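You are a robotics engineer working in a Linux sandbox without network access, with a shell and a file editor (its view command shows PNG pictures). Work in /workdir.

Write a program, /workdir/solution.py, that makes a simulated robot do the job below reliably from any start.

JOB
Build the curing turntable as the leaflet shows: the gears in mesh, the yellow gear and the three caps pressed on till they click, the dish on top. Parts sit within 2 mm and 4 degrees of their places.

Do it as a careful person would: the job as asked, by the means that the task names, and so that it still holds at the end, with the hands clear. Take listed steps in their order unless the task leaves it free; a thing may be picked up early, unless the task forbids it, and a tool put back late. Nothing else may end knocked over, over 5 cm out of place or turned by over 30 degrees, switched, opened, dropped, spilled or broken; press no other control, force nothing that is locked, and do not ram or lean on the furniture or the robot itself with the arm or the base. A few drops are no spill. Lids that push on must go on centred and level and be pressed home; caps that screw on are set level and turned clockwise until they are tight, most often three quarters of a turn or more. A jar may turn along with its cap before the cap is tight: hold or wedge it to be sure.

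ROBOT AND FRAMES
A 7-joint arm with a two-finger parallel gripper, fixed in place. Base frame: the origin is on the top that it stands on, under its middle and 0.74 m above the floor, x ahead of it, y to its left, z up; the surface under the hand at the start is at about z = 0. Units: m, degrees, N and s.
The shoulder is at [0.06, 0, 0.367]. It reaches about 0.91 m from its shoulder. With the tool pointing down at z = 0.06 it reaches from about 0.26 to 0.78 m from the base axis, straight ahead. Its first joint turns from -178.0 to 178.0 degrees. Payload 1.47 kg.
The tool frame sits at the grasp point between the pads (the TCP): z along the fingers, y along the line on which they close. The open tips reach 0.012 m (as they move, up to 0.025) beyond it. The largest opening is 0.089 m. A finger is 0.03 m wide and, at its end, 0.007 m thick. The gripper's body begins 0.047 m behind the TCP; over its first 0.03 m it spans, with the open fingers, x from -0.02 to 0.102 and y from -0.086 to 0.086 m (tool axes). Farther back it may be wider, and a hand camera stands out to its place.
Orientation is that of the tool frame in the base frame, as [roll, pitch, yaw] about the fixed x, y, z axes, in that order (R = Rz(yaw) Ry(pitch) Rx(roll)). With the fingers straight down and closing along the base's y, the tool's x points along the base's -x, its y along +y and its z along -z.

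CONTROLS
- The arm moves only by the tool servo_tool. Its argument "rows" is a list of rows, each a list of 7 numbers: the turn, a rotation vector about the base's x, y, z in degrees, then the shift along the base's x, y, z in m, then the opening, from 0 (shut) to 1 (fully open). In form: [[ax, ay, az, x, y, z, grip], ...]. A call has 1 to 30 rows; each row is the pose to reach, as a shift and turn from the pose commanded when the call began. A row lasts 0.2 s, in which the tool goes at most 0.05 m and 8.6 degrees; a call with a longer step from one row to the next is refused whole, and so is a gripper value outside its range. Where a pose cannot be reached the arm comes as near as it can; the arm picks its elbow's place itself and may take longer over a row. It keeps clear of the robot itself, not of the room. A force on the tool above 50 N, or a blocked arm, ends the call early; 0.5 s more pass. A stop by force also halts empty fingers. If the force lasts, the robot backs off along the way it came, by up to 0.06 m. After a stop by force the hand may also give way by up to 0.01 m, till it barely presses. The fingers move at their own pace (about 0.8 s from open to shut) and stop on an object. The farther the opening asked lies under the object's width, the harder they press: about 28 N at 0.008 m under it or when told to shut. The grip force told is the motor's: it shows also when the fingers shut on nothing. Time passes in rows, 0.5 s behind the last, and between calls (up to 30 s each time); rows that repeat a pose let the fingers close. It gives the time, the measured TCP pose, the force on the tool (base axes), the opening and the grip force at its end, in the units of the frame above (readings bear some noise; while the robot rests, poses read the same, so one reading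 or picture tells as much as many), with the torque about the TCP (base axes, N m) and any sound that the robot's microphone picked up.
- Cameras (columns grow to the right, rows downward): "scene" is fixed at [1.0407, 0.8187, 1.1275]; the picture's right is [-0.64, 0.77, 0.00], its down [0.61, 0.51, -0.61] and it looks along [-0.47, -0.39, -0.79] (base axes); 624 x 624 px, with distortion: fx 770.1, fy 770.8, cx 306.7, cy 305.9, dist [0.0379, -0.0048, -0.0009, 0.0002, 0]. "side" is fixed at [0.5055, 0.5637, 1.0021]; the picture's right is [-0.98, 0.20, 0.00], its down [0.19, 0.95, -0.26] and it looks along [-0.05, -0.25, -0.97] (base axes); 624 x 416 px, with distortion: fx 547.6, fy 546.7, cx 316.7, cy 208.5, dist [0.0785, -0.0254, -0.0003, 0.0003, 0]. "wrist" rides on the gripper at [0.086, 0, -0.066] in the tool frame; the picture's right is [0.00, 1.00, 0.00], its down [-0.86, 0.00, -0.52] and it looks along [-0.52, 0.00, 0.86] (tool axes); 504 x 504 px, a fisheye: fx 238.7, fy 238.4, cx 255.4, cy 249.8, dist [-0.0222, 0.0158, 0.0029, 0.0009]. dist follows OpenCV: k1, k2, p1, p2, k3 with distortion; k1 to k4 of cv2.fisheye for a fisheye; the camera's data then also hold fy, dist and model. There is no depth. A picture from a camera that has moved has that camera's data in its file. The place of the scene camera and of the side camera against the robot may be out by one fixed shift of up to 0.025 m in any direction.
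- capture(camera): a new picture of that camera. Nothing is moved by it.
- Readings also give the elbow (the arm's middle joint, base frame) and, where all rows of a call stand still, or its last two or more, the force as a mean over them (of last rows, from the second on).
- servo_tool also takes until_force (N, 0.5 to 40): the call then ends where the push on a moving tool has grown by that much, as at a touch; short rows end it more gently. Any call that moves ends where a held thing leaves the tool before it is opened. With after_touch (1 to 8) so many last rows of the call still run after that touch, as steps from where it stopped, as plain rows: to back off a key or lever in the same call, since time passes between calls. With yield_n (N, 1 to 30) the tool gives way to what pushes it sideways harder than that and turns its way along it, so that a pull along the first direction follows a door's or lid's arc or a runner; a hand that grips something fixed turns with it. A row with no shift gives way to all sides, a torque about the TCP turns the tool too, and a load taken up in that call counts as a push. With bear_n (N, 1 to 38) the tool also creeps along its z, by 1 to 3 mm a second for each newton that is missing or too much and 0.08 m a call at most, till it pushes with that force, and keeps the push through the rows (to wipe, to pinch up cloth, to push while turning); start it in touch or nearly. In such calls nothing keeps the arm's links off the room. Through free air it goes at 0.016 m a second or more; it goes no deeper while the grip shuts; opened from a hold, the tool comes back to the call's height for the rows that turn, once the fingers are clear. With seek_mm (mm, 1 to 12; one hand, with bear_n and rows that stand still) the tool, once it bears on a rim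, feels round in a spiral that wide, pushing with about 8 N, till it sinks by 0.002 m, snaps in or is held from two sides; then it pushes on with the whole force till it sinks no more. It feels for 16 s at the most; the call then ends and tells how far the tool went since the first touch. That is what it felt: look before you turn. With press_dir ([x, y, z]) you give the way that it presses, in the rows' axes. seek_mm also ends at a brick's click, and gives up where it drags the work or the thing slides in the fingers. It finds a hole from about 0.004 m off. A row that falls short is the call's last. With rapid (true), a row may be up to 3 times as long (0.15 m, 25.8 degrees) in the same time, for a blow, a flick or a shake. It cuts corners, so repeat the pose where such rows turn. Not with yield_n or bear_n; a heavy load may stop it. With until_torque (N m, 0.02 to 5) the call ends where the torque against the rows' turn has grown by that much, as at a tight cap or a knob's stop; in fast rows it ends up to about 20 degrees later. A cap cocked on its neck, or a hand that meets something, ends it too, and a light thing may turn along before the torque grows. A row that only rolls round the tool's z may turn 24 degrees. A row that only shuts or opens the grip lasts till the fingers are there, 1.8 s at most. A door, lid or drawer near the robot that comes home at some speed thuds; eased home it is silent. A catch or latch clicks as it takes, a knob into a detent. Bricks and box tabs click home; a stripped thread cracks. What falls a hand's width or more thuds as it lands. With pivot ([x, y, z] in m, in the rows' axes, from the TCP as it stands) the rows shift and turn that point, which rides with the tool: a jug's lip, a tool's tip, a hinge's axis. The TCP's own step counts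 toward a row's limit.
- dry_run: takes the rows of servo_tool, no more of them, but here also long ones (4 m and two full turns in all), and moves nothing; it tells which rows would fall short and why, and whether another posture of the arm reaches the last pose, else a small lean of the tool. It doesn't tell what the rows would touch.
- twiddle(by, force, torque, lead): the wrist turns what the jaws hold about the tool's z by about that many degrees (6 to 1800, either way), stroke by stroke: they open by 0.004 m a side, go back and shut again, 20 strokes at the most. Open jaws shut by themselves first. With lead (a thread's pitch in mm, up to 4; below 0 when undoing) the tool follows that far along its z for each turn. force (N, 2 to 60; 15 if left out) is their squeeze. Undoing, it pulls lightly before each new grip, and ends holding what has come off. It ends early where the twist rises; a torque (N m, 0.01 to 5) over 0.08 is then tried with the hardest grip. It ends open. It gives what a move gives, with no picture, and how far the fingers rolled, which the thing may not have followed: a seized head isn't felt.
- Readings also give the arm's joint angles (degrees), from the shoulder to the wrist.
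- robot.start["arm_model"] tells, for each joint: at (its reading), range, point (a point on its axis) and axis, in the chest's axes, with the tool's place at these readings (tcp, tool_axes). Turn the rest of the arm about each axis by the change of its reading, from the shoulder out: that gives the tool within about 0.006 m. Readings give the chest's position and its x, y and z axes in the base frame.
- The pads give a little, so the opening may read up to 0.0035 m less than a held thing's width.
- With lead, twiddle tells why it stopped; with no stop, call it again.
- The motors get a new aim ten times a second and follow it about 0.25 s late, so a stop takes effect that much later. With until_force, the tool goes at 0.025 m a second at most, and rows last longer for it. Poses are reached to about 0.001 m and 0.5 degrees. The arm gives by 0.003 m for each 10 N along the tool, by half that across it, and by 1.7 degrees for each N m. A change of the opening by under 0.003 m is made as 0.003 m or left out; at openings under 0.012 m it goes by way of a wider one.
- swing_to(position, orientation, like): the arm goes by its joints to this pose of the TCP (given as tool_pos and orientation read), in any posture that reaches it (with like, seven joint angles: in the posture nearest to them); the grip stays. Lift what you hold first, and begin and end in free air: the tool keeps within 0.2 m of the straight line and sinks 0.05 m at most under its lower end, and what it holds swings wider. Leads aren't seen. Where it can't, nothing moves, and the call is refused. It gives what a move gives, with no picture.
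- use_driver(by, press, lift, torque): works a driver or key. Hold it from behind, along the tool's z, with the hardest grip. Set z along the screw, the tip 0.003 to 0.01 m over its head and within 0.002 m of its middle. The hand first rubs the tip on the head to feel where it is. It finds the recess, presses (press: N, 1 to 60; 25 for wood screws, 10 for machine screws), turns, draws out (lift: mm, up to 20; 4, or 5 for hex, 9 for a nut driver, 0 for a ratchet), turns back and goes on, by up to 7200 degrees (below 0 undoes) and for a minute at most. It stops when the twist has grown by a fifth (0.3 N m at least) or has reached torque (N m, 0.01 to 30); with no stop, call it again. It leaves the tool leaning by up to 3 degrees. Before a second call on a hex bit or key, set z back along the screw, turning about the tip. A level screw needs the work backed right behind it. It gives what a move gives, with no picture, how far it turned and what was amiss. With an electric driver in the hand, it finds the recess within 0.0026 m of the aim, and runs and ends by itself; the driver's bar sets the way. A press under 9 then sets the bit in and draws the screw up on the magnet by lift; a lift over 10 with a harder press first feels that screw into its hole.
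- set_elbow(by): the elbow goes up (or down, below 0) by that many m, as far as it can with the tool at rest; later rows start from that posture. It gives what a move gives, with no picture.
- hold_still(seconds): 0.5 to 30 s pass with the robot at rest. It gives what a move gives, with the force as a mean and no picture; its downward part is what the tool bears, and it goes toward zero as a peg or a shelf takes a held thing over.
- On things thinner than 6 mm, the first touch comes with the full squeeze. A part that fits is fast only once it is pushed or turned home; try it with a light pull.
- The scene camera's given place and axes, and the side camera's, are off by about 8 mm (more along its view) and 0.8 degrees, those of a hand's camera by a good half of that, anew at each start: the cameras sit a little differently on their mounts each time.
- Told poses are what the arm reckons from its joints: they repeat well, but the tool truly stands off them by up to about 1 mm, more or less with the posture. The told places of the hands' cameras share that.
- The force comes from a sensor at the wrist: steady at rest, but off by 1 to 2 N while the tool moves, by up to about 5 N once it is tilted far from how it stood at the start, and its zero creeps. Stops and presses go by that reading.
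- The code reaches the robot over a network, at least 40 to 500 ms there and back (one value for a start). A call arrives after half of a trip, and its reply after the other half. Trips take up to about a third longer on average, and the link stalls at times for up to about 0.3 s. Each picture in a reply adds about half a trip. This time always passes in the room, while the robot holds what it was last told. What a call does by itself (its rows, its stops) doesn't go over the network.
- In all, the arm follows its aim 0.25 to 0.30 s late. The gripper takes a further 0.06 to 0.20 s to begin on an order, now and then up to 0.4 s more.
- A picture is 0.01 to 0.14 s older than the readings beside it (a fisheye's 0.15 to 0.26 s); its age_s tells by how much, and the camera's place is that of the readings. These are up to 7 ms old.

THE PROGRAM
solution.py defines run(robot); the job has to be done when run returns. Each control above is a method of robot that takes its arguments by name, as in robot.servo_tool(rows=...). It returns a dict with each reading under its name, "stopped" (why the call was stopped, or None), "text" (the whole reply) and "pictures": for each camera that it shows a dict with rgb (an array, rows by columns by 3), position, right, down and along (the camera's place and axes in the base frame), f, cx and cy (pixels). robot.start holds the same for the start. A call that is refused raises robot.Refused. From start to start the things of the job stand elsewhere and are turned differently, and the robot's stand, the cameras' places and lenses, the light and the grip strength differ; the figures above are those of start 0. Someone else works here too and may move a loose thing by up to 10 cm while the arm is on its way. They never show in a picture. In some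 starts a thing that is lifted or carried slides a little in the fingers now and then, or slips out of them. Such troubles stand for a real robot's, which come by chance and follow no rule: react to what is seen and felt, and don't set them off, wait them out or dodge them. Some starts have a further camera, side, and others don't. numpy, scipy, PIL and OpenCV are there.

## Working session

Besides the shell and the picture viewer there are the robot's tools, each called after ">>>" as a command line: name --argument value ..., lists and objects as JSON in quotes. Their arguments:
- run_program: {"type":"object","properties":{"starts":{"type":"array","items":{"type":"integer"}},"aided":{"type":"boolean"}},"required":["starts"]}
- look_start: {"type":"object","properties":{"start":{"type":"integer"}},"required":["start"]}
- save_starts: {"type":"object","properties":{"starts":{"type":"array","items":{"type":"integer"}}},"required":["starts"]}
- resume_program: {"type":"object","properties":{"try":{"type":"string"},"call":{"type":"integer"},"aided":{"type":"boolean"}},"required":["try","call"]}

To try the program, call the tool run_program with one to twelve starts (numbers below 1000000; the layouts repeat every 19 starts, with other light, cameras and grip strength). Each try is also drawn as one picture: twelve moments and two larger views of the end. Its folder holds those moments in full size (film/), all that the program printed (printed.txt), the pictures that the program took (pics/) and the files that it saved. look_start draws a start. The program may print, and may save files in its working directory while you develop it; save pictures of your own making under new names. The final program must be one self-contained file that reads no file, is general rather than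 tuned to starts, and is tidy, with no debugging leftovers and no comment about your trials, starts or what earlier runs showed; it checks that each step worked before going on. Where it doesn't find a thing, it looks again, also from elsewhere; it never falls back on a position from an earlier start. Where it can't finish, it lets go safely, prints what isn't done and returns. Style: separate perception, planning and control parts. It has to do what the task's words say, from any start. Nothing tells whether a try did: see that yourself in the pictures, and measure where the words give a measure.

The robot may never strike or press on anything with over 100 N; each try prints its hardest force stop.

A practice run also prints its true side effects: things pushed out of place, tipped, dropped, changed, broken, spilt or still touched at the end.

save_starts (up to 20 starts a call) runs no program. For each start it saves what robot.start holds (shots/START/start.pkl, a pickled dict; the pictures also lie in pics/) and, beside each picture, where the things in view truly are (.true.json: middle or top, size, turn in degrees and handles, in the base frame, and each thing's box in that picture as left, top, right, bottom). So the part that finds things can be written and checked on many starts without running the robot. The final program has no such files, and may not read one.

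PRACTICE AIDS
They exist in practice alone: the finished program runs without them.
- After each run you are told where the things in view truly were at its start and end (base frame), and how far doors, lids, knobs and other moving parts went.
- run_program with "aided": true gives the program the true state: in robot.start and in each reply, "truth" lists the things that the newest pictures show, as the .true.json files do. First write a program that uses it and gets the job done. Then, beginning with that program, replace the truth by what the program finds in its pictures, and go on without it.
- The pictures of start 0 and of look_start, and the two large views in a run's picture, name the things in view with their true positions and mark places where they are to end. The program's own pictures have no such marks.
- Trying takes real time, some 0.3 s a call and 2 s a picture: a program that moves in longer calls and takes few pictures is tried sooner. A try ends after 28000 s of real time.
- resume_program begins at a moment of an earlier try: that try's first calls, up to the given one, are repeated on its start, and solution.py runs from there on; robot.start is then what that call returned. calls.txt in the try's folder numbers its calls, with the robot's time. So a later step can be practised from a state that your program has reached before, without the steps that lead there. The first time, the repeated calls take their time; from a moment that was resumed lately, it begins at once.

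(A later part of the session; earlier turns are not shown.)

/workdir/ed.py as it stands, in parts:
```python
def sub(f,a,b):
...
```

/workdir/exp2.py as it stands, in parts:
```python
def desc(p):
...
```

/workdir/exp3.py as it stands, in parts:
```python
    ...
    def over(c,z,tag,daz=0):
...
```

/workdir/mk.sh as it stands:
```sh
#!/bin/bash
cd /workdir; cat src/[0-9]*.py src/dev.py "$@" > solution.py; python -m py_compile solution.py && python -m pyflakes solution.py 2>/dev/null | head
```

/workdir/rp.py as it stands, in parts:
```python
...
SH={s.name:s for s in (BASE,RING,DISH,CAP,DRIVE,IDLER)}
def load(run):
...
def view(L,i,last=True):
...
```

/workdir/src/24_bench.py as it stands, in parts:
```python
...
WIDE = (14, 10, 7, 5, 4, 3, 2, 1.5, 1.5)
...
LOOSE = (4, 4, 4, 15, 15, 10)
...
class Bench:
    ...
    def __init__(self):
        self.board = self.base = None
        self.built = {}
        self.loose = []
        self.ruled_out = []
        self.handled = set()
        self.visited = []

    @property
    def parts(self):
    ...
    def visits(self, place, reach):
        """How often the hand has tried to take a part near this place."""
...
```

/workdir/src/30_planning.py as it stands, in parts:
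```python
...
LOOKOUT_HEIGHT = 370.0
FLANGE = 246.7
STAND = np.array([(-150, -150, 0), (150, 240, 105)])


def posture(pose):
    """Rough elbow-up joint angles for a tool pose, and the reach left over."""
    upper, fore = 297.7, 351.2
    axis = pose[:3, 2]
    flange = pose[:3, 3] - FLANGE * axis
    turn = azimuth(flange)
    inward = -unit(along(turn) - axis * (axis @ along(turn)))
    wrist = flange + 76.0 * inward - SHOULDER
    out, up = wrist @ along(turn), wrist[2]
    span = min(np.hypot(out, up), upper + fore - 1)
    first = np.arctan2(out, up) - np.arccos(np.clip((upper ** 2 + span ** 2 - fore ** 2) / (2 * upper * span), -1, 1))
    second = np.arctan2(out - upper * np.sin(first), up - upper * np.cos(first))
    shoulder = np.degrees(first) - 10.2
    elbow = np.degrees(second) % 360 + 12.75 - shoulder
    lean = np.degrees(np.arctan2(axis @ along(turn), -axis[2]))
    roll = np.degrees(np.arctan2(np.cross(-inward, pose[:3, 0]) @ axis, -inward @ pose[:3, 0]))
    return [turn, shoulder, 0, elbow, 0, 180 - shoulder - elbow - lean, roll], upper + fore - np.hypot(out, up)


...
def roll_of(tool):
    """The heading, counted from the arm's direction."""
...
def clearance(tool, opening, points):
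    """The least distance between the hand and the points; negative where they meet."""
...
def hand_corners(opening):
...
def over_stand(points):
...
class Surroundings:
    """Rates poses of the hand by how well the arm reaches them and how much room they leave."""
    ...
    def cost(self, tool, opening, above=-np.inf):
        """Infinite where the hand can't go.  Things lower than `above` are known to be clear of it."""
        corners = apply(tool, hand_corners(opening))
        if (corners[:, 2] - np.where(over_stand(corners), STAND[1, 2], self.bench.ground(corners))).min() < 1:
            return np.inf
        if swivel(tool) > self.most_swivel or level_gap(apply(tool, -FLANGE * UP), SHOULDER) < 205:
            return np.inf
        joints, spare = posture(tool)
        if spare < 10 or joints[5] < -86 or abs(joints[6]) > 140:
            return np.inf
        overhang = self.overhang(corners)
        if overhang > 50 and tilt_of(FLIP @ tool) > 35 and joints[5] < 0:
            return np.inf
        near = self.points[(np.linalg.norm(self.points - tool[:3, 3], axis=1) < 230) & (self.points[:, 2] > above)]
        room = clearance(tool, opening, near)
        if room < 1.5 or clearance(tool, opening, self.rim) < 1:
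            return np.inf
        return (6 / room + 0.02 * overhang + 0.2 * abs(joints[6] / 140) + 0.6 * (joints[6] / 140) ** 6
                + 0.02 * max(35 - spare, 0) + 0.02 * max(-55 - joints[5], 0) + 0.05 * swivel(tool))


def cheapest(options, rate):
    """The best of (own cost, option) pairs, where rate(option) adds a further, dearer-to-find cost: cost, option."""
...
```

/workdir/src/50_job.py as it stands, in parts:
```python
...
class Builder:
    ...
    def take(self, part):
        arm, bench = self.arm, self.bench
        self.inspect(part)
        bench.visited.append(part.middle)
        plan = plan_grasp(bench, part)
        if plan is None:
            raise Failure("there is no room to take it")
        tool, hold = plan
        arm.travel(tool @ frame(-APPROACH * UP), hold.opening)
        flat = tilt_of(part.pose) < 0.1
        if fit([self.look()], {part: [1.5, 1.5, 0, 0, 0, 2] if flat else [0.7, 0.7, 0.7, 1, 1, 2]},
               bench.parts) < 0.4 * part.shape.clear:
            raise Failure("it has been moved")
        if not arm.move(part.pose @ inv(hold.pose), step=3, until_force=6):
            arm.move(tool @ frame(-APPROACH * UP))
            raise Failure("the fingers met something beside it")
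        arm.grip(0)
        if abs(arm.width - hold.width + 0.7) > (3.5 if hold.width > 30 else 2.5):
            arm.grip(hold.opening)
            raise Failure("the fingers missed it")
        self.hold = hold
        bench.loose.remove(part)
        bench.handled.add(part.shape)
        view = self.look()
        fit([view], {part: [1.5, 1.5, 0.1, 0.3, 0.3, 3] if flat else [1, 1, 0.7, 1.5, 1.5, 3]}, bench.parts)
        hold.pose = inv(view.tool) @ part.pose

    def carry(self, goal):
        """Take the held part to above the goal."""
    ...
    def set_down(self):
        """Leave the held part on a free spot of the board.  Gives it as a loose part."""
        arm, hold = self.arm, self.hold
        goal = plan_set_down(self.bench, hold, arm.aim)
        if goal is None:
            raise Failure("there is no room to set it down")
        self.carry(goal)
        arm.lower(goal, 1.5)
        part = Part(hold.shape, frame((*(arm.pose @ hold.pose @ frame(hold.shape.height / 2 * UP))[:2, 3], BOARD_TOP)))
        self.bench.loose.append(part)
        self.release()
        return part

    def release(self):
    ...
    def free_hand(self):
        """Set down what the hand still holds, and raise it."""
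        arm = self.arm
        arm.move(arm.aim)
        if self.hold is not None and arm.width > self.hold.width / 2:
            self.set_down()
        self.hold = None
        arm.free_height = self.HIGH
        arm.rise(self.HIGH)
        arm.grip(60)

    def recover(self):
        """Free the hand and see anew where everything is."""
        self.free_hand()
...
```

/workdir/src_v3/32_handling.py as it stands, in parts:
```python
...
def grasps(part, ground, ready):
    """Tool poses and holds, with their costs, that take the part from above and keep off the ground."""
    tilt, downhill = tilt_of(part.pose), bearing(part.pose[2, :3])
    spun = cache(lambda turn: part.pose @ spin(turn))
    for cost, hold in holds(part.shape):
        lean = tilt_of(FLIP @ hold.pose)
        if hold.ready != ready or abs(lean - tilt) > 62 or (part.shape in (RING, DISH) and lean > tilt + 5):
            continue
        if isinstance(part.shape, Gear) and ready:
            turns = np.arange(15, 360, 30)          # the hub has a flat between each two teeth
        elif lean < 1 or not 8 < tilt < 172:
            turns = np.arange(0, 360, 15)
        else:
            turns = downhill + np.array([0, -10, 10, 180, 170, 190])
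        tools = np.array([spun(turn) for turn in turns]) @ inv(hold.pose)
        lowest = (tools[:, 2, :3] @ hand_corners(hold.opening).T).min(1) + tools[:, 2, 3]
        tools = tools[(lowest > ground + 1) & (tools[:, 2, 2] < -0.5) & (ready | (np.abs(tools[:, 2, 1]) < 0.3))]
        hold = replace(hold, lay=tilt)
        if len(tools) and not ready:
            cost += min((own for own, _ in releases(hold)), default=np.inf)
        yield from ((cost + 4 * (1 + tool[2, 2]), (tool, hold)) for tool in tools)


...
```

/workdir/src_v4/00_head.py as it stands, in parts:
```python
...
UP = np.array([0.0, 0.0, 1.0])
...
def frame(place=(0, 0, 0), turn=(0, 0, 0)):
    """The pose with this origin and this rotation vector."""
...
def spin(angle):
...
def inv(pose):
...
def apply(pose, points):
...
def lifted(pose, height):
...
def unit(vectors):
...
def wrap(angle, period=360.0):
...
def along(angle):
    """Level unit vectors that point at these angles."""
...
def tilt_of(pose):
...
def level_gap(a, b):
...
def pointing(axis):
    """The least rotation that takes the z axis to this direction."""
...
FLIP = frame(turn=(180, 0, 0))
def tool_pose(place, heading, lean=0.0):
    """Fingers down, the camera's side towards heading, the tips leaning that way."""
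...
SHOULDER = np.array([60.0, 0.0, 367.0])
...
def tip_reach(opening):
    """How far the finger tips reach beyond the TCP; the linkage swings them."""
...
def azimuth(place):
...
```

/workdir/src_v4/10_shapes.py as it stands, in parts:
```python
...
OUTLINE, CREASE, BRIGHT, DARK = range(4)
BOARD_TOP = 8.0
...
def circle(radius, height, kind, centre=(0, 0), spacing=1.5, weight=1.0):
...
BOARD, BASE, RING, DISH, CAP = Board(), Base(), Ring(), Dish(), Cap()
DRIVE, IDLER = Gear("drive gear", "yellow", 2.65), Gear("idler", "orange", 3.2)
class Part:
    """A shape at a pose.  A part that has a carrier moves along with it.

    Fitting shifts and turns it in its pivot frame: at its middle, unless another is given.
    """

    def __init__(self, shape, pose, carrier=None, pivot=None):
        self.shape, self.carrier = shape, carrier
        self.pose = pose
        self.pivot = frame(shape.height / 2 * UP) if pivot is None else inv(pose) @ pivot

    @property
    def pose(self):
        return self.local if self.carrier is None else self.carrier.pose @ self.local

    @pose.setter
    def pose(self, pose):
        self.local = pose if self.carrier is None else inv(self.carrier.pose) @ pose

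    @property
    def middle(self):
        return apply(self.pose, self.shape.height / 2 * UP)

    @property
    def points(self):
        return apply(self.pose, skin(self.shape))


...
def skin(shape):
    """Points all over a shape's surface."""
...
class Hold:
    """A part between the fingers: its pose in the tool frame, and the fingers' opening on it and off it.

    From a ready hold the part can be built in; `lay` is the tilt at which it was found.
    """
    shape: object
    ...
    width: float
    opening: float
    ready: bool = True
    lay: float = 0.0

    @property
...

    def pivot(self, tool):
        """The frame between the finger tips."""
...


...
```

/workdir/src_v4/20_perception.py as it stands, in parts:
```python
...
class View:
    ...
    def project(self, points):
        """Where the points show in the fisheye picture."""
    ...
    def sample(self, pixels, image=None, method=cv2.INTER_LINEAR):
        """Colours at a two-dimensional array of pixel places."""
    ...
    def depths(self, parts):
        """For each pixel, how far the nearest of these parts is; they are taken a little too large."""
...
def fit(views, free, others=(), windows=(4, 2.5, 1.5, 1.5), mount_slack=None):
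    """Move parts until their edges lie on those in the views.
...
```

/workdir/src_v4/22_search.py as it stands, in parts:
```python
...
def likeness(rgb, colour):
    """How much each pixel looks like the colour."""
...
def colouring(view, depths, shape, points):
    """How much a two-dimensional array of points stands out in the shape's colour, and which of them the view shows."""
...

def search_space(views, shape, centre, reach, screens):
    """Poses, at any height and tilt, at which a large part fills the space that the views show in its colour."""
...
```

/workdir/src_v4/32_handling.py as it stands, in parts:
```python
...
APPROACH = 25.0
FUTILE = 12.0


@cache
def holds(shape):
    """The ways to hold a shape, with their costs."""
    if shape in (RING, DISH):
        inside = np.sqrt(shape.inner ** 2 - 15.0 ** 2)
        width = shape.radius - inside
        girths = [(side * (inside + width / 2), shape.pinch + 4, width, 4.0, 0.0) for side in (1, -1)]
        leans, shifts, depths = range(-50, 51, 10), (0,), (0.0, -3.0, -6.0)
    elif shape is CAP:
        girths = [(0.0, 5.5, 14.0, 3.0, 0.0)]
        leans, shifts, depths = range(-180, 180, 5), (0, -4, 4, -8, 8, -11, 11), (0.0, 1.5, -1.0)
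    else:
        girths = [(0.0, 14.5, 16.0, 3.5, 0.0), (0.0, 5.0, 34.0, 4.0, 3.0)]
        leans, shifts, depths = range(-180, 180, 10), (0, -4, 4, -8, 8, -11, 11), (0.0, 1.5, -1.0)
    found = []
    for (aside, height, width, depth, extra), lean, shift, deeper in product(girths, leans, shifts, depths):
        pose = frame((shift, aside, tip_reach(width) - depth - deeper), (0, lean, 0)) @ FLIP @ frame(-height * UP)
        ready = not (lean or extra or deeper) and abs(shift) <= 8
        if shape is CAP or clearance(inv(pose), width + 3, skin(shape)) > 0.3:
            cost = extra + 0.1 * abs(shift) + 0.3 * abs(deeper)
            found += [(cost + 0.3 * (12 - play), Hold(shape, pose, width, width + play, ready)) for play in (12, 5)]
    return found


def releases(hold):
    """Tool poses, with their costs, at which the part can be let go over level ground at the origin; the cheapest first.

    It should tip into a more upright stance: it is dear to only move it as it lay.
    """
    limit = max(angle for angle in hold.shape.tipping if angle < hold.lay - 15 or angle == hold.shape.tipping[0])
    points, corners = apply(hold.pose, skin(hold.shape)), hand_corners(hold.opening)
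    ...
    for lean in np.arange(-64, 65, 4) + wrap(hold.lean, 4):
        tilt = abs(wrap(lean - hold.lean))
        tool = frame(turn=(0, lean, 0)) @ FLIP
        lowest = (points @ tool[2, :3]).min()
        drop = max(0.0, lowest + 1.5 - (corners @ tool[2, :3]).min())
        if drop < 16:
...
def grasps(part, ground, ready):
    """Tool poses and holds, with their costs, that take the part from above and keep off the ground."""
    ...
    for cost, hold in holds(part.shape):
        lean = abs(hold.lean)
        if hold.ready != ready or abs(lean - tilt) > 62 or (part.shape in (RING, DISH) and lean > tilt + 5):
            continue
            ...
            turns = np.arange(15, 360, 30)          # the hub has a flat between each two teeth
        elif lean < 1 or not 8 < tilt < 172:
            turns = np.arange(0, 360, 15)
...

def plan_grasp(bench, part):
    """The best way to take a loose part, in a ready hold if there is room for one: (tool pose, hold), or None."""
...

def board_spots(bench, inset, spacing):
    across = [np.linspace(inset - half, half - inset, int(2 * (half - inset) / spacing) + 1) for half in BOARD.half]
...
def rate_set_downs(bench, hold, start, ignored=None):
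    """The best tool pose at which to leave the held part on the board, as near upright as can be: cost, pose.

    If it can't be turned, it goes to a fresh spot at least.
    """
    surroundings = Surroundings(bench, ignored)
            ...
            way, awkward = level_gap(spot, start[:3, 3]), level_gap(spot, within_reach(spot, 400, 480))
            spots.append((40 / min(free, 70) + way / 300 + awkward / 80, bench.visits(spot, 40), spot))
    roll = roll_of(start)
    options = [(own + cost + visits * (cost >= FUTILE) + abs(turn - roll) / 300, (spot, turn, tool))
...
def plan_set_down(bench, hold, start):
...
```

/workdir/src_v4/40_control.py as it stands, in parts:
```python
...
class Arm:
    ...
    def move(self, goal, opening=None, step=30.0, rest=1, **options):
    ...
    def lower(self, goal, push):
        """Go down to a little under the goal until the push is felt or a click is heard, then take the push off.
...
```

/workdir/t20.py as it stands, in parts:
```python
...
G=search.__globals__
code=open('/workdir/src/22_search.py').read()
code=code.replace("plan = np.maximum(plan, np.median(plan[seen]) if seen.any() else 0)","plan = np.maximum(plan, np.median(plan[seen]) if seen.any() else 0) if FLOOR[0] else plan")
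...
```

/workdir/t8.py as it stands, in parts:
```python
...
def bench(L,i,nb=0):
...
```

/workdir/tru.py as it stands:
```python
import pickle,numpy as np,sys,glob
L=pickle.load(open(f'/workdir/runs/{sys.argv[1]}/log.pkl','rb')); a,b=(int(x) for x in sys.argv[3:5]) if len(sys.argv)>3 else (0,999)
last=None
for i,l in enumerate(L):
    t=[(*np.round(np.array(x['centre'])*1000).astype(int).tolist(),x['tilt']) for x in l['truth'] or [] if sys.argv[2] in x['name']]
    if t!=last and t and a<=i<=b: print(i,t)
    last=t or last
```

View /workdir/m1.png

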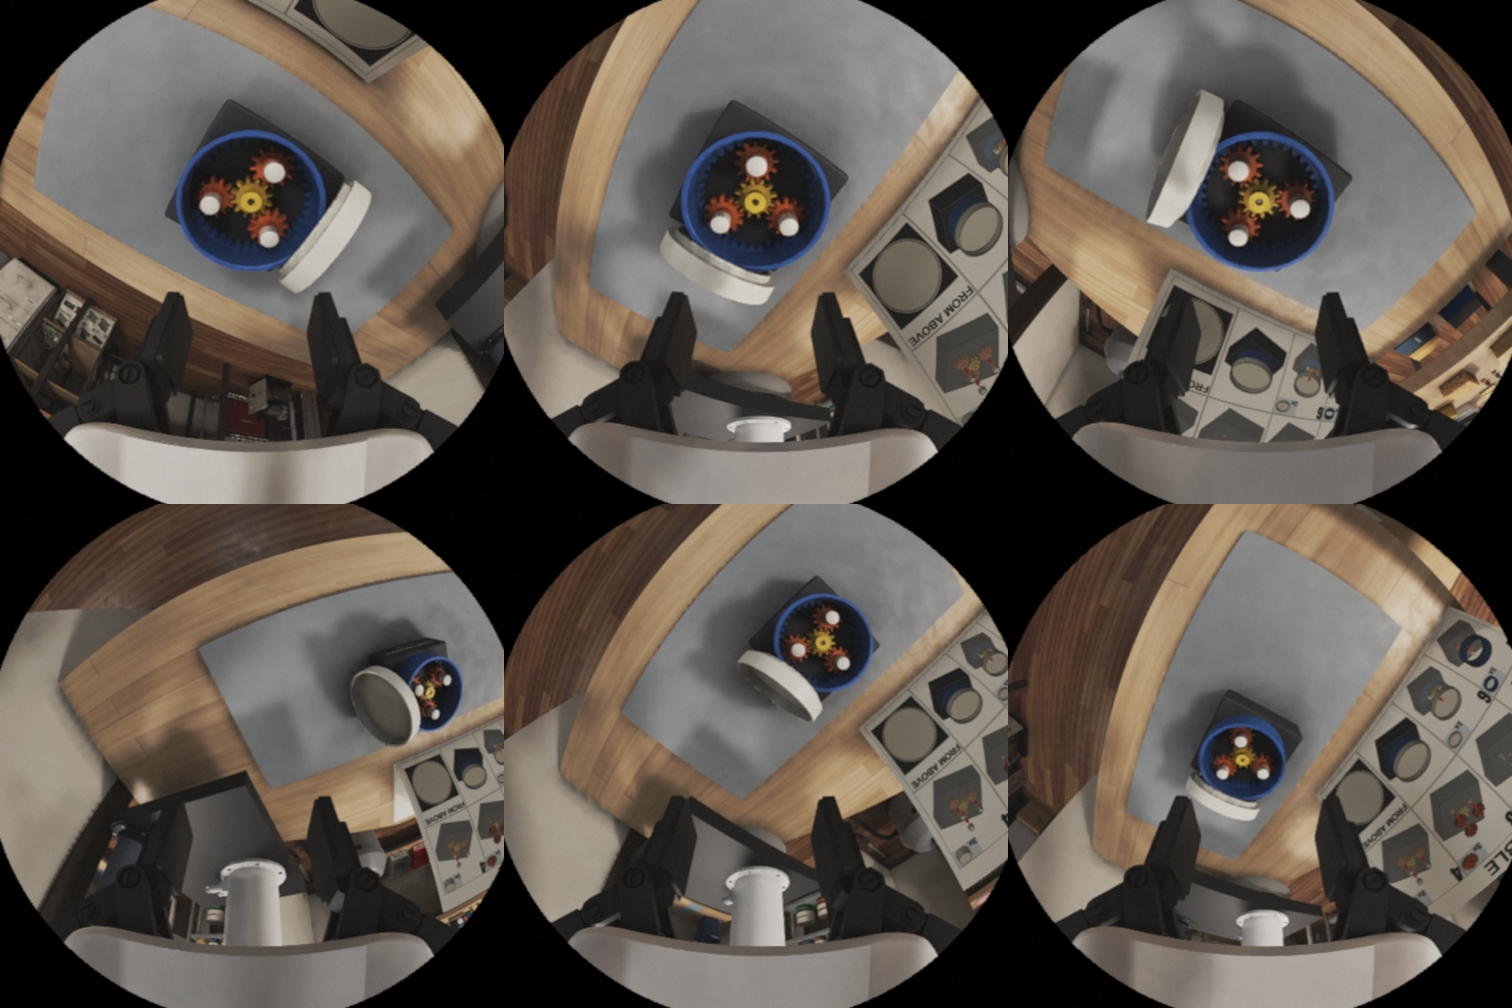

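```bash
cd /workdir && cat > t34.py <<'E'
from t8 import *
L=load('021_start95'); i=95; B,_=bench(L,i+3); B.loose=[]; V=[view(L,k) for k in range(i,i+7)]
for p in search_space(V,DISH,B.base.middle,BASE.radius+DISH.radius,B.parts): print(desc(Part(DISH,p)),p[:3,2])
ax=np.array([-np.sin(np.radians(69)),0,np.cos(np.radians(69))])
p=Part(DISH,frame((349,237,63))@pointing(ax)@frame(-11.5*UP))
print(fit(V,{p:LOOSE},B.parts,WIDE),desc(p),p.pose[:3,2])
print(fit(V[:3],{p:LOOSE},B.parts,WIDE),desc(p),p.pose[:3,2])
E
python t34.py; grep -l "dish" runs/01[0-9]*/printed.txt runs/02*/printed.txt | xargs grep -H "INJECT \(dish\|ring\)"
```

```text
dish [559.31 173.45  55.  ] yaw 0.0 tilt 60.0 [ 0.   -0.87  0.5 ]
dish [559.31 178.45  60.  ] yaw -13.8 tilt 60.0 [-0.21 -0.84  0.5 ]
dish [559.31 178.45  55.  ] yaw 0.0 tilt 72.0 [ 0.   -0.95  0.31]
dish [559.31 183.45  75.  ] yaw -12.4 tilt 72.0 [-0.2  -0.93  0.31]
dish [559.31 178.45  55.  ] yaw 0.0 tilt 48.0 [ 0.   -0.74  0.67]
dish [559.31 173.45  55.  ] yaw 13.8 tilt 60.0 [ 0.21 -0.84  0.5 ]
0.7422776860602014 dish [348.36 237.17  62.8 ] yaw 3.2 tilt 69.3 [-0.93 -0.05  0.35]
0.8191693305772595 dish [348.16 236.86  63.12] yaw -5.5 tilt 68.8 [-0.93 -0.05  0.36]
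runs/016_start10/printed.txt:INJECT dish 0.95 [ 11.  -1. 109.]
runs/016_start16/printed.txt:INJECT dish 0.31 [  38. -131.   53.]
runs/016_start6/printed.txt:INJECT dish 0.83 [-42. -17. 110.]
runs/021_start102/printed.txt:INJECT ring 0.78 [-36.   2. 105.]
runs/021_start95/printed.txt:INJECT dish 0.82 [ 44.   6. 109.]
```

```bash
cd /workdir && for r in 016_start10 016_start16 016_start6; do python tru.py $r dish | tail -3; echo; done; cat > t35.py <<'E'
from t8 import *
def volume(views,shape,centre,reach,screens):
    cell = 5.0
    pad = int(np.hypot(shape.radius, shape.height / 2) / cell) + 1
    size = np.array([2 * int(reach / cell) + 1] * 2 + [24])
    corner = np.r_[centre[:2] - cell * (size[:2] // 2), 0]
    grid = corner + cell * (np.moveaxis(np.indices(size + 2 * pad), 0, -1) - pad)
    sheet = grid.reshape(len(grid), -1, 3)
    A,E=[],[]
    for view in views:
        values,seen=colouring(view, view.depths(screens), shape, sheet)
        like=likeness(view.rgb,shape.colour)
        g=cv2.morphologyEx(cv2.GaussianBlur(like,None,0.7),cv2.MORPH_GRADIENT,np.ones((5,5),np.uint8))
        e=view.sample(view.project(sheet),g)
        A.append(np.where(seen,np.minimum(values,0.5),np.inf)); E.append(np.where(seen,np.minimum(e,0.5),np.inf))
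    out=[]
    for each in (A,E):
        each=np.sort(each,axis=0); count=np.isfinite(each).sum(0)
        s=np.where(count >= 2, np.take_along_axis(each, count[None] // 4, 0)[0], 0).reshape(grid.shape[:3]); s[grid[...,2]<0]=-1
        out.append(s)
    return out,corner,size,pad,cell
def go(space,points,shape,corner,size,pad,cell):
    R=[]
    for tilt in range(0, 90, 12):
        for way in np.linspace(0, 360, int(30 * np.sin(np.radians(tilt))) + 1, endpoint=False):
            pose = spin(way) @ frame(turn=(tilt, 0, 0)) @ frame(-shape.height / 2 * UP)
            R.append((pose,sum(space[tuple(map(slice, first, first + size))] for first in np.round(apply(pose, points) / cell).astype(int) + pad)/len(points)))
    return R
def top(R,shape,corner,size,cell):
    F=sorted([(s.max(),frame(corner+cell*np.array(np.unravel_index(s.argmax(),size)))@p) for p,s in R],key=lambda x:-x[0])[:4]
    return [(round(float(s),2),*Part(shape,p).middle.round().astype(int).tolist(),round(tilt_of(p))) for s,p in F]
for a in sys.argv[1:]:
    r,i,n=a.split(':'); i=int(i); shape=SH[n]; L=load(r); B,_=bench(L,i+3); B.loose=[]; V=[view(L,k) for k in range(i,i+7)]
    print(r,[(np.round(np.array(x['centre'])*1000).tolist(),x['tilt']) for x in L[i+1]['truth'] if n in x['name']])
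    (A,E),corner,size,pad,cell=volume(V,shape,B.base.middle,BASE.radius+shape.radius,B.parts)
    pts=skin(shape)[np.random.default_rng(0).choice(len(skin(shape)), 200)]
    rim=circle(shape.radius-1.5,shape.height,0,spacing=5)[:,:3]
    RA=go(A,pts,shape,corner,size,pad,cell); RE=go(E,rim,shape,corner,size,pad,cell)
    print('  col',top(RA,shape,corner,size,cell)); print('  edg',top(RE,shape,corner,size,cell))
    print('  sum',top([(p,a+e) for (p,a),(_,e) in zip(RA,RE)],shape,corner,size,cell))
E
grep -n "fit (v.*board" runs/016_start10/trace.txt runs/016_start16/trace.txt runs/016_start6/trace.txt | cut -c1-90 | awk -F: '{print $1,$3}' | tail -60 | awk '{print $1,$4}' | uniq | tr '\n' ' '
```

```text
183 [(371, -19, 103, 7)]
184 [(376, -27, 128, 1)]
185 [(376, -27, 99, 0)]

118 [(262, -146, 20, 0)]
119 [(288, -300, 129, 0)]
120 [(288, -300, 99, 0)]

87 [(241, 236, 20, 0)]
98 [(241, 234, 20, 0)]
99 [(341, 292, 62, 67)]

runs/016_start10/trace.txt (v7, runs/016_start10/trace.txt (v19, runs/016_start10/trace.txt (v29, runs/016_start10/trace.txt (v39, runs/016_start10/trace.txt (v49, runs/016_start10/trace.txt (v59, runs/016_start10/trace.txt (v76, runs/016_start10/trace.txt (v98, runs/016_start10/trace.txt (v109, runs/016_start10/trace.txt (v138, runs/016_start10/trace.txt (v169, runs/016_start16/trace.txt (v7, runs/016_start16/trace.txt (v34, runs/016_start16/trace.txt (v66, runs/016_start16/trace.txt (v77, runs/016_start16/trace.txt (v108, runs/016_start6/trace.txt (v7, runs/016_start6/trace.txt (v29, runs/016_start6/trace.txt (v58, runs/016_start6/trace.txt (v99, runs/016_start6/trace.txt (v114, runs/016_start6/trace.txt (v129, runs/016_start6/trace.txt (v144, runs/016_start6/trace.txt (v159, runs/016_start6/trace.txt (v174, 
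```

```bash
cd /workdir && python t35.py 021_start95:95:dish 016_start6:99:dish 016_start10:169:dish 016_start16:108:dish 021_start102:105:ring
```

```text
021_start95 [([349.0, 237.0, 63.0], 69)]
  col [(0.25, 559, 173, 55, 60), (0.25, 559, 178, 60, 60), (0.24, 559, 178, 55, 72), (0.24, 559, 183, 75, 72)]
  edg [(0.31, 359, 233, 55, 60), (0.28, 359, 243, 55, 60), (0.28, 529, 103, 95, 48), (0.28, 479, 103, 45, 48)]
  sum [(0.34, 349, 233, 60, 72), (0.34, 559, 163, 65, 60), (0.33, 559, 168, 65, 72), (0.33, 559, 163, 60, 72)]
016_start6 [([341.0, 292.0, 62.0], 67)]
  col [(0.22, 348, 281, 95, 72), (0.21, 343, 296, 90, 72), (0.2, 553, 191, 65, 48), (0.2, 348, 286, 90, 84)]
  edg [(0.31, 353, 296, 45, 60), (0.3, 553, 441, 45, 60), (0.27, 353, 301, 50, 60), (0.26, 413, 301, 80, 12)]
  sum [(0.37, 533, 436, 50, 60), (0.37, 343, 291, 60, 72), (0.35, 343, 296, 65, 72), (0.33, 343, 306, 80, 84)]
016_start10 [([372.0, -19.0, 103.0], 7)]
  col [(0.32, 365, -29, 100, 36), (0.32, 365, -29, 105, 60), (0.32, 370, -29, 105, 36), (0.32, 370, -19, 105, 48)]
  edg [(0.44, 375, -19, 100, 12), (0.44, 370, -19, 105, 0), (0.43, 370, -19, 100, 12), (0.43, 370, -19, 100, 12)]
  sum [(0.74, 370, -19, 105, 0), (0.72, 375, -19, 105, 12), (0.72, 370, -19, 100, 12), (0.7, 375, -19, 105, 12)]
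016_start16 [([261.0, -145.0, 20.0], 0)]
  col [(0.45, 273, -160, 55, 72), (0.45, 263, -160, 35, 36), (0.45, 273, -160, 60, 60), (0.45, 268, -160, 60, 60)]
  edg [(0.35, 268, -160, 25, 12), (0.33, 268, -160, 20, 12), (0.32, 268, -160, 35, 24), (0.32, 268, -160, 25, 24)]
  sum [(0.68, 268, -160, 30, 24), (0.67, 263, -160, 20, 12), (0.67, 263, -160, 30, 24), (0.67, 268, -160, 35, 24)]
021_start102 [([246.0, -509.0, 60.0], 51)]
  col [(0.48, 244, -509, 55, 48), (0.47, 244, -509, 55, 48), (0.44, 244, -509, 55, 60), (0.43, 244, -509, 55, 60)]
  edg [(0.19, 249, -514, 60, 60), (0.18, 249, -509, 55, 48), (0.18, 234, -499, 45, 36), (0.17, 239, -504, 45, 36)]
  sum [(0.65, 244, -509, 55, 48), (0.61, 244, -509, 55, 48), (0.59, 249, -514, 60, 60), (0.54, 244, -514, 65, 60)]
```

```bash
cd /workdir && python - <<'E'
from ed import sub
s=open('src/22_search.py').read()
a=s.index('def search_space')
s=s[:a]+'''def agreed_space(views, shape, points, screens):
    """How far the views agree that each point has the shape's colour, and that it lies on an edge of that colour."""
    sheet, each = points.reshape(len(points), -1, 3), []
    for view in views:
        values, seen = colouring(view, view.depths(screens), shape, sheet)
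        smooth = cv2.GaussianBlur(likeness(view.rgb, shape.colour), None, 0.7)
        edges = view.sample(view.project(sheet), cv2.morphologyEx(smooth, cv2.MORPH_GRADIENT, np.ones((5, 5), np.uint8)))
        each.append(np.where(seen, np.minimum([values, edges], 0.5), np.inf))
    each = np.sort(each, axis=0)
    count = np.isfinite(each).sum(0)
    spaces = np.where(count >= 2, np.take_along_axis(each, count[None] // 4, 0)[0], 0).reshape(2, *points.shape[:3])
    return np.where(points[..., 2] < 0, -1, spaces)


def search_space(views, shape, centre, reach, screens):
    """The likeliest poses of a large part, at any height and tilt: its bulk in its colour, its rim on an edge."""
    cell = 5.0
    pad = int(np.hypot(shape.radius, shape.height / 2) / cell) + 1
    size = np.array([2 * int(reach / cell) + 1] * 2 + [24])
    corner = np.r_[centre[:2] - cell * (size[:2] // 2), 0]
    grid = corner + cell * (np.moveaxis(np.indices(size + 2 * pad), 0, -1) - pad)
    near = np.linalg.norm(grid[pad:-pad, pad:-pad, pad:-pad, :2] - centre[:2], axis=-1) <= reach
    bulk = skin(shape)[np.random.default_rng(0).choice(len(skin(shape)), 200)]
    rim = circle(shape.radius - 1.5, shape.height, OUTLINE, spacing=cell)[:, :3]
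    cues = list(zip(agreed_space(views, shape, grid, screens), (bulk, rim)))
    found = []
    for tilt in range(0, 90, 12):
        for way in np.linspace(0, 360, int(30 * np.sin(np.radians(tilt))) + 1, endpoint=False):
            pose = spin(way) @ frame(turn=(tilt, 0, 0)) @ frame(-shape.height / 2 * UP)
            scores = near * sum(space[tuple(map(slice, first, first + size))] / len(points) for space, points in cues
                                for first in np.round(apply(pose, points) / cell).astype(int) + pad)
            index = np.unravel_index(scores.argmax(), size)
            found.append((scores.max(), frame(corner + cell * np.array(index)) @ pose))
    return [pose for _, pose in sorted(found, key=lambda pair: -pair[0])[:6]]
'''
open('src/22_search.py','w').write(s)

# holds
sub('32_handling.py','''        girths = [(side * (inside + width / 2), shape.pinch + 4, width, 4.0, 0.0) for side in (1, -1)]
        leans, shifts, depths = range(-50, 51, 10), (0,), (0.0, -3.0, -6.0)
    elif shape is CAP:
        girths = [(0.0, 5.5, 14.0, 3.0, 0.0)]
        leans, shifts, depths = range(-180, 180, 5), (0, -4, 4, -8, 8, -11, 11), (0.0, 1.5, -1.0)
    else:
        girths = [(0.0, 14.5, 16.0, 3.5, 0.0), (0.0, 5.0, 34.0, 4.0, 3.0)]
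        leans, shifts, depths = range(-180, 180, 10), (0, -4, 4, -8, 8, -11, 11), (0.0, 1.5, -1.0)
    found = []
    for (aside, height, width, depth, extra), lean, shift, deeper in product(girths, leans, shifts, depths):
        pose = frame((shift, aside, tip_reach(width) - depth - deeper), (0, lean, 0)) @ FLIP @ frame(-height * UP)
        ready = not (lean or extra or deeper) and abs(shift) <= 8
''','''        girths = [(frame((0, side * (inside + width / 2), height)), width, 4.0, extra) for side in (1, -1)
                  for height, extra in ((shape.pinch + 4, 0.0), (shape.height - 6, 1.0))]
        leans, most_shift = range(-60, 61, 10), 0
    elif shape is CAP:
        girths = [(frame(5.5 * UP), 14.0, 3.0, 0.0), *((frame(5.5 * UP, (90 * side, 0, 0)), 11.0, 3.0, 1.0) for side in (1, -1))]
        leans, most_shift = range(-180, 180, 5), 8
    else:
        girths = [(frame(14.5 * UP), 16.0, 3.5, 0.0), (frame(5.0 * UP), 34.0, 4.0, 3.0)]
        leans, most_shift = range(-180, 180, 10), 8
    found = []
    for (pinch, width, depth, extra), lean, shift, deeper in product(girths, leans, (0, -4, 4, -8, 8, -11, 11), (0.0, 1.5, -1.0)):
        if lean and tilt_of(pinch) > 1:
            continue
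        pose = frame((shift, 0, tip_reach(width) - depth - deeper), (0, lean, 0)) @ FLIP @ inv(pinch)
        ready = not (lean or extra or deeper) and abs(shift) <= most_shift
''')
sub('32_handling.py','''    """The ways to hold a shape, with their costs."""''','''    """The ways to hold a shape, with their costs.

    Each girth is: the frame on the shape that the fingers pinch, its width, its depth from the tips and a cost.
    """''')
sub('32_handling.py','''        tilt = abs(wrap(lean - hold.lean))
        tool = frame(turn=(0, lean, 0)) @ FLIP
''','''        tool = frame(turn=(0, lean, 0)) @ FLIP
        tilt = tilt_of(tool @ hold.pose)
''')
sub('32_handling.py','''        lean = abs(hold.lean)
        if hold.ready''','''        lean = tilt_of(FLIP @ hold.pose)
        if hold.ready''')
sub('32_handling.py','''        elif lean < 1 or not 8 < tilt < 172:''','''        elif lean < 1 or hold.endwise or not 8 < tilt < 172:''')
sub('10_shapes.py','''    def pivot(self, tool):''','''    @property
    def endwise(self):
        """Whether the fingers press on the part's two ends."""
        return abs(self.pose[1, 2]) > 0.7

    def pivot(self, tool):''')
# wrist
sub('30_planning.py','''def posture(pose):
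    """Rough elbow-up joint angles for a tool pose, and the reach left over."""
    upper, fore = 297.7, 351.2
    axis = pose[:3, 2]
    flange = pose[:3, 3] - FLANGE * axis
    turn = azimuth(flange)
    inward = -unit(along(turn) - axis * (axis @ along(turn)))
    wrist = flange + 76.0 * inward - SHOULDER
    out, up = wrist @ along(turn), wrist[2]
''','''def wrist_of(pose):
    """Where the arm's wrist is for a tool pose, and the direction in which it is set off from the tool's axis."""
    axis, flange = pose[:3, 2], apply(pose, -FLANGE * UP)
    inward = -unit(along(azimuth(flange)) - axis * (axis @ along(azimuth(flange))))
    return flange + 76.0 * inward, inward


def posture(pose):
    """Rough elbow-up joint angles for a tool pose, and the reach left over."""
    upper, fore = 297.7, 351.2
    axis, turn = pose[:3, 2], azimuth(apply(pose, -FLANGE * UP))
    wrist, inward = wrist_of(pose)
    out, up = (wrist - SHOULDER) @ along(turn), wrist[2] - SHOULDER[2]
''')
sub('30_planning.py','''        overhang = self.overhang(corners)
''','''        wrist = wrist_of(tool)[0]
        under = self.points[np.linalg.norm(self.points[:, :2] - wrist[:2], axis=1) < 1.5 * WRIST_RADIUS, 2]
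        if wrist[2] - WRIST_RADIUS < under.max(initial=STAND[1, 2] if over_stand(wrist) else BOARD_TOP):
            return np.inf
        overhang = self.overhang(corners)
''')
sub('30_planning.py','''FLANGE = 246.7
''','''FLANGE, WRIST_RADIUS = 246.7, 60.0
''')
E
cat > t36.py <<'E'
from t8 import *
def show(B,p):
    t0=time.time(); g=plan_grasp(B,p); t1=time.time()
    if not g: print(desc(p),p.pose[:3,2],'NONE',round(t1-t0,1)); return
    tool,hold=g; B.loose.remove(p); goal=plan_set_down(B,hold,tool); t2=time.time(); B.loose.append(p)
    print(desc(p),p.pose[:3,2],'\n   ',hold.ready,hold.width,tool[:3,3],'roll',round(roll_of(tool)),'lean',round(180-tilt_of(tool)),hold.pose[:3,3],'->',goal is not None and (goal[:3,3],round(roll_of(goal)),round(180-tilt_of(goal)),'part tilt',round(tilt_of(goal@hold.pose))),np.diff([t0,t1,t2]))
if __name__=='__main__':
  for s in (RING,DISH,CAP,IDLER):
    t0=time.time(); H=holds(s); print(s.name,len(H),sum(h.ready for _,h in H),sorted({round(abs(h.lean)) for _,h in H})[:9],round(time.time()-t0,1))
  for r in ('021_start104','021_start107','021_start102'):
    L=load(r); B,_=bench(L,len(L)-1); show(B,[p for p in B.loose if tilt_of(p.pose)>20][0]) if any(tilt_of(p.pose)>20 for p in B.loose) else print(r,[desc(p) for p in B.loose])
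  L=load('021_start98'); B,_=bench(L,95); show(B,min(B.loose,key=lambda p:level_gap(p.middle,(240,-483))))
E
python t36.py; python t24.py 021_start95:95 016_start6:99 016_start10:169 016_start16:108
```

```text
ring 464 4 [0, 10, 20, 30, 40, 50, 60] 1.6
dish 1040 4 [0, 10, 20, 30, 40, 50, 60] 1.9
cap 3108 10 [0, 5, 10, 15, 20, 25, 30, 35, 40] 0.1
idler 1674 10 [0, 10, 20, 30, 40, 50, 60, 70, 80] 2.1
cap [412.46 -25.28  14.52] yaw 18.8 tilt 90.0 [ 0.32 -0.95  0.  ] 
    False 11.0 [422.87 -21.74  36.4 ] roll 22 lean 0 [-11.    -5.5   21.89] -> (array([469.61,  -7.51,  37.74]), 0, 6, 'part tilt', 90) [14.78  7.18]
cap [ 319.66 -285.1    15.04] yaw -38.7 tilt 90.0 [-0.63 -0.78  0.  ] NONE 20.6
ring [ 245.33 -508.97   60.3 ] yaw 13.0 tilt 50.9 [ 0.13 -0.77  0.63] 
    False 7.352384841237594 [ 198.59 -526.56   83.74] roll -14 lean 31 [-10.16 -50.32  37.66] -> (array([ 189.8 , -602.39,   54.63]), 5, 12, 'part tilt', 8) [13.19  1.73]
cap [ 240.86 -483.35   13.5 ] yaw 2.1 tilt 180.0 [ 0.  0. -1.] 
    False 14.0 [ 244.68 -495.73   35.42] roll -3 lean 5 [-11.48   0.    17.48] -> (array([ 339.74, -286.85,   39.22]), -39, 7, 'part tilt', 168) [52.33 14.86]
021_start95 1.17 dish [348.33 237.14  62.67] yaw -83.4 tilt 69.3 [([349.0, 237.0, 63.0], 69)] 7.5
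   close 1.27 dish [348.16 236.87  63.13] yaw -88.4 tilt 68.8 1.6
    False [329.53 180.6   71.89] -36 21 [ 19.87 -54.54  30.6 ] -> (array([242.85, 291.29,  60.94]), -11, 30, 'part tilt', 20) [9.06 2.14]
016_start6 1.12 dish [340.66 293.54  63.03] yaw -80.7 tilt 67.2 [([341.0, 292.0, 62.0], 67)] 6.9
   close 1.13 dish [340.63 292.98  63.08] yaw -79.8 tilt 67.1 1.6
    False [328.51 235.34  73.06] -37 19 [ 19.87 -54.54  30.6 ] -> (array([271.97, 297.27,  66.17]), 9, 22, 'part tilt', 28) [8.   3.05]
016_start10 1.3 dish [372.33 -19.99 102.94] yaw 23.5 tilt 6.9 [([372.0, -19.0, 103.0], 7)] 7.4
   close 0.31 dish [372.32 -20.11 103.34] yaw 109.6 tilt 6.9 1.8
    True [351.83  26.92 133.93] 18 7 [ 0.   54.54 36.13] -> (array([ 529.46, -111.87,   44.42]), -6, 0, 'part tilt', 0) [0.97 0.98]
016_start16 1.34 dish [ 261.86 -144.41   19.31] yaw -134.7 tilt 0.1 [([261.0, -145.0, 20.0], 0)] 7.5
   close 1.45 dish [ 261.62 -144.28   19.29] yaw -4.6 tilt 0.2 1.9
    True [275.74 -91.71  44.03] 8 0 [-0.   54.54 36.13] -> (array([ 254.6 , -456.59,   44.42]), -6, 0, 'part tilt', 0) [0.57 0.76]
```

```bash
cd /workdir && python - <<'E'
from ed import sub
s=open('src/32_handling.py').read()
a=s.index('@cache\ndef holds'); b=s.index('def releases')
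s=s[:a]+'''@cache
def holds(shape):
    """The ways to hold a shape, with their costs.

    A girth is where the fingers pinch: how far aside and how high, how wide, how far from the tips, and at what cost.
    """
    if shape in (RING, DISH):
        inside = np.sqrt(shape.inner ** 2 - 15.0 ** 2)
        width = shape.radius - inside
        girths = [(side * (inside + width / 2), height, width, 4.0, extra) for side in (1, -1)
                  for height, extra in ((shape.pinch + 4, 0.0), (shape.height - 6, 1.0))]
        leans, most_shift = range(-60, 61, 10), 0
    elif shape is CAP:
        girths = [(0.0, 5.5, 14.0, 3.0, 0.0)]
        leans, most_shift = range(-180, 180, 5), 8
    else:
        girths = [(0.0, 14.5, 16.0, 3.5, 0.0), (0.0, 5.0, 34.0, 4.0, 3.0)]
        leans, most_shift = range(-180, 180, 10), 8
    found = []
    for (aside, height, width, depth, extra), lean, shift, deeper in product(girths, leans, SHIFTS, (0.0, 1.5, -1.0)):
        pose = frame((shift, aside, tip_reach(width) - depth - deeper), (0, lean, 0)) @ FLIP @ frame(-height * UP)
        ready = not (lean or extra or deeper) and abs(shift) <= most_shift
        if shape is CAP or clearance(inv(pose), width + 3, skin(shape)) > 0.3:
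            cost = extra + 0.1 * abs(shift) + 0.3 * abs(deeper)
            found += [(cost + 0.3 * (12 - play), Hold(shape, pose, width, width + play, ready)) for play in (12, 5)]
    return found


'''+s[b:]
a=s.index('def plan_grasp'); b=s.index('def board_spots')
s=s[:a]+'''def rough_grasps(part):
    """Tool poses and holds, with their costs, that pinch a small part however it lies, to get it out of a corner."""
    points = part.points - part.middle
    for heading, lean, shift, play in product(range(0, 360, 10), (0, -15, 15, -30, 30), SHIFTS, (10, 4)):
        tool = tool_pose((0, 0, 0), heading, lean)
        across = points @ tool[:3, 1]
        width = float(np.ceil(np.ptp(across)))
        tool[:3, 3] = part.middle + apply(tool, (-shift, (across.max() + across.min()) / 2, -tip_reach(width)))
        tool = lifted(tool, part.points[:, 2].min() + 2.5 - apply(tool, hand_corners(width))[:, 2].min())
        hold = Hold(part.shape, inv(tool) @ part.pose, width, width + play, ready=False, rough=True)
        if part.shape not in (RING, DISH) and clearance(tool, width + play, part.points) > 0.3:
            yield abs(lean) / 15 + 0.1 * abs(shift) + 0.3 * (10 - play), (tool, hold)


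def plan_grasp(bench, part):
    """The best way to take a loose part, in a ready hold if there is room for one: (tool pose, hold), or None."""
    sequels = {}

    def rate(option):
        tool, hold = option
        cost = surroundings.cost(tool, hold.opening)
        if np.isfinite(cost):
            cost = max(cost, surroundings.cost(tool @ frame(-APPROACH * UP), hold.opening))
        if np.isinf(cost) or hold.ready or hold.rough:
            return cost
        kind = hold.width, round(hold.lean)
        if kind not in sequels:
            sequels[kind] = rate_set_downs(bench, hold, tool, part)[0] - releases(hold)[0][0]
        return cost + sequels[kind]

    ground = bench.ground(part.points).min()
    for options, most_swivel in ((grasps(part, ground, True), 10), (grasps(part, ground, False), 10),
                                 (grasps(part, ground, False), 30), (rough_grasps(part), 30)):
        surroundings = Surroundings(bench, part, most_swivel)
        best = cheapest(options, rate)[1]
        if best:
            return best[0], replace(best[1], pose=inv(best[0]) @ part.pose)
    return None


'''+s[b:]
open('src/32_handling.py','w').write(s)
sub('32_handling.py','''FUTILE = 12.0
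''','''FUTILE = 12.0
SHIFTS = (0, -4, 4, -8, 8, -11, 11)
''')
sub('32_handling.py','''lean < 1 or hold.endwise or not''','''lean < 1 or not''')
sub('32_handling.py','''        lean = tilt_of(FLIP @ hold.pose)
''','''        lean = abs(hold.lean)
''')
sub('10_shapes.py','''    @property
    def endwise(self):
        """Whether the fingers press on the part's two ends."""
        return abs(self.pose[1, 2]) > 0.7

''','')
sub('10_shapes.py','''    From a ready hold the part can be built in; `lay` is the tilt at which it was found.
''','''    From a ready hold the part can be built in; in a rough one it may turn as the fingers shut.
    `lay` is the tilt at which it was found.
''')
sub('10_shapes.py','''    ready: bool = True
''','''    ready: bool = True
    rough: bool = False
''')
sub('50_job.py','''        if abs(arm.width - hold.width + 0.7) > (3.5 if hold.width > 30 else 2.5):
''','''        if hold.rough:
            hold.width = max(round(arm.width), 10)
        if abs(arm.width - hold.width + 0.7) > (3.5 if hold.width > 30 else 2.5):
''')
sub('50_job.py','''        self.carry(goal)
        arm.lower(goal, 1.5)
''','''        self.bench.barred.append(goal[:3, 3])
        self.carry(goal)
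        arm.lower(goal, 1.5)
        self.bench.barred.pop()
''')
sub('24_bench.py','''        self.visited = []
''','''        self.visited = []
        self.barred = []
''')
sub('32_handling.py','''    If it can't be turned, it goes to a fresh spot at least.
''','''    If it can't be turned, it goes to a fresh spot at least.  Spots that the hand has failed to reach are dear.
''')
sub('32_handling.py','''            spots.append((40 / min(free, 70) + way / 300 + awkward / 80, bench.visits(spot, 40), spot))
''','''            barred = sum(level_gap(spot, place) < 120 for place in bench.barred)
            spots.append((40 / min(free, 70) + way / 300 + awkward / 80 + FUTILE * barred, bench.visits(spot, 40), spot))
''')
sub('50_job.py','''        arm.move(arm.aim)
        if self.hold is not None and arm.width > self.hold.width / 2:
            self.set_down()
''','''        arm.move(arm.aim)
        for _ in range(3):
            if self.hold is not None and arm.width > self.hold.width / 2:
                with suppress(Failure):
                    arm.go(lifted(arm.aim, 20))
                    self.set_down()
        if self.hold is not None and arm.width > self.hold.width / 2:
            arm.move(lifted(arm.aim, -arm.aim[2, 3]), step=3, until_force=3)
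            self.release()
''')
sub('50_job.py','''        """Set down what the hand still holds, and raise it."""''','''        """Set down what the hand still holds, straight below it if no better spot is reached, and raise the hand."""''')
E
python t36.py 2>&1 | tail -8
```

```text
cap [412.46 -25.28  14.52] yaw 18.8 tilt 90.0 [ 0.32 -0.95  0.  ] 
    False 13.0 [423.29 -23.37  35.66] roll 14 lean 0 [-11.84  -5.44  21.14] -> (array([469.62,  -7.51,  37.12]), 0, 6, 'part tilt', 89) [27.1   5.73]
cap [ 319.66 -285.1    15.04] yaw -38.7 tilt 90.0 [-0.63 -0.78  0.  ] 
    False 17.0 [ 327.66 -285.1    36.24] roll 47 lean 0 [-4.56 -4.29 21.2 ] -> (array([ 323.29, -431.  ,   35.7 ]), 0, 2, 'part tilt', 89) [31.36 24.39]
ring [ 245.33 -508.97   60.3 ] yaw 13.0 tilt 50.9 [ 0.13 -0.77  0.63] 
    False 7.352384841237594 [ 198.59 -526.56   83.74] roll -14 lean 31 [-10.16 -50.32  37.66] -> (array([ 189.8 , -602.39,   54.63]), 5, 12, 'part tilt', 8) [13.19  1.7 ]
cap [ 240.86 -483.35   13.5 ] yaw 2.1 tilt 180.0 [ 0.  0. -1.] 
    False 14.0 [ 244.68 -495.73   35.42] roll -3 lean 5 [-11.48   0.    17.48] -> (array([ 339.74, -286.85,   39.22]), -39, 7, 'part tilt', 168) [53.61 14.75]
```

```bash
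cd /workdir && cat res.py; for r in 104 107 102 95 98; do grep -n "INJECT" runs/021_start$r/trace.txt | tail -1 | cut -d: -f1 | xargs -I{} sh -c "tail -n +{} runs/021_start$r/trace.txt | grep -m1 '< locate_base'"; done
```

```text
"""python res.py RUN LOGINDEX -> state.py (dev extra that restores the bench and goes on with recover)"""
import sys,pickle,glob,numpy as np
out={}
for a in sys.argv[1:]:
    r,i=a.split(':'); L=pickle.load(open(f'runs/{r}/log.pkl','rb')); e=L[int(i)]
    print(r,'picture call',e['call'])
    out[tuple(np.round(e['pic']['position'],4).tolist())]=dict(mount=e['mount'].tolist(),board=e['board'].tolist(),parts=[(n,p.tolist()) for n,p in e['parts']],built=e['built'])
open('state.py','w').write('''

_SS = %r
_binit3 = Builder.__init__
def _binit4(b, r):
    r.start.setdefault('pictures', {})
    r.start['pictures'].setdefault('scene', dict(position=[1, 1, 1], right=[1, 0, 0], down=[0, 1, 0], along=[0, 0, 1]))
    _binit3(b, r)
    _S = _SS[min(_SS, key=lambda k: np.linalg.norm(np.array(k) * 1000 - apply(b.arm.pose, NOMINAL_MOUNT[:3, 3])))]
    sh = {s.name: s for s in (BASE, RING, DISH, CAP, DRIVE, IDLER)}
    P = [Part(sh[n], np.array(p)) for n, p in _S['parts']]
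    b.mount.pose = np.array(_S['mount']); B = b.bench; B.board = Part(BOARD, np.array(_S['board'])); B.base = P[0]
    for k, p in zip(_S['built'], P[1:]): B.built[STEPS[k]] = Part(p.shape, p.pose, B.base)
    b.clicked = {s for s in B.built if s.clicks}; B.handled = {s.shape for s in STEPS[:len(B.built) + 1]}
    b.arm.opening = 0
Builder.__init__ = _binit4
Builder.find_base = lambda b: None
_survey = Builder.survey
def _survey2(b, views=()):
    return _survey(b, views) if views else b.recover()
Builder.survey = _survey2
''' % out)
  < locate_base (v76, v77, v78)
  < locate_base (v53, v54, v55)
  < locate_base (v105, v106, v107)
  < locate_base (v95, v96, v97)
  < locate_base (v86, v87, v88)
```

```bash
cd /workdir && python res.py 021_start104:76 021_start107:53 021_start102:105 021_start95:95 021_start98:86 && ./mk.sh state.py
```

```text
021_start104 picture call 334
021_start107 picture call 249
021_start102 picture call 503
021_start95 picture call 463
021_start98 picture call 386
```

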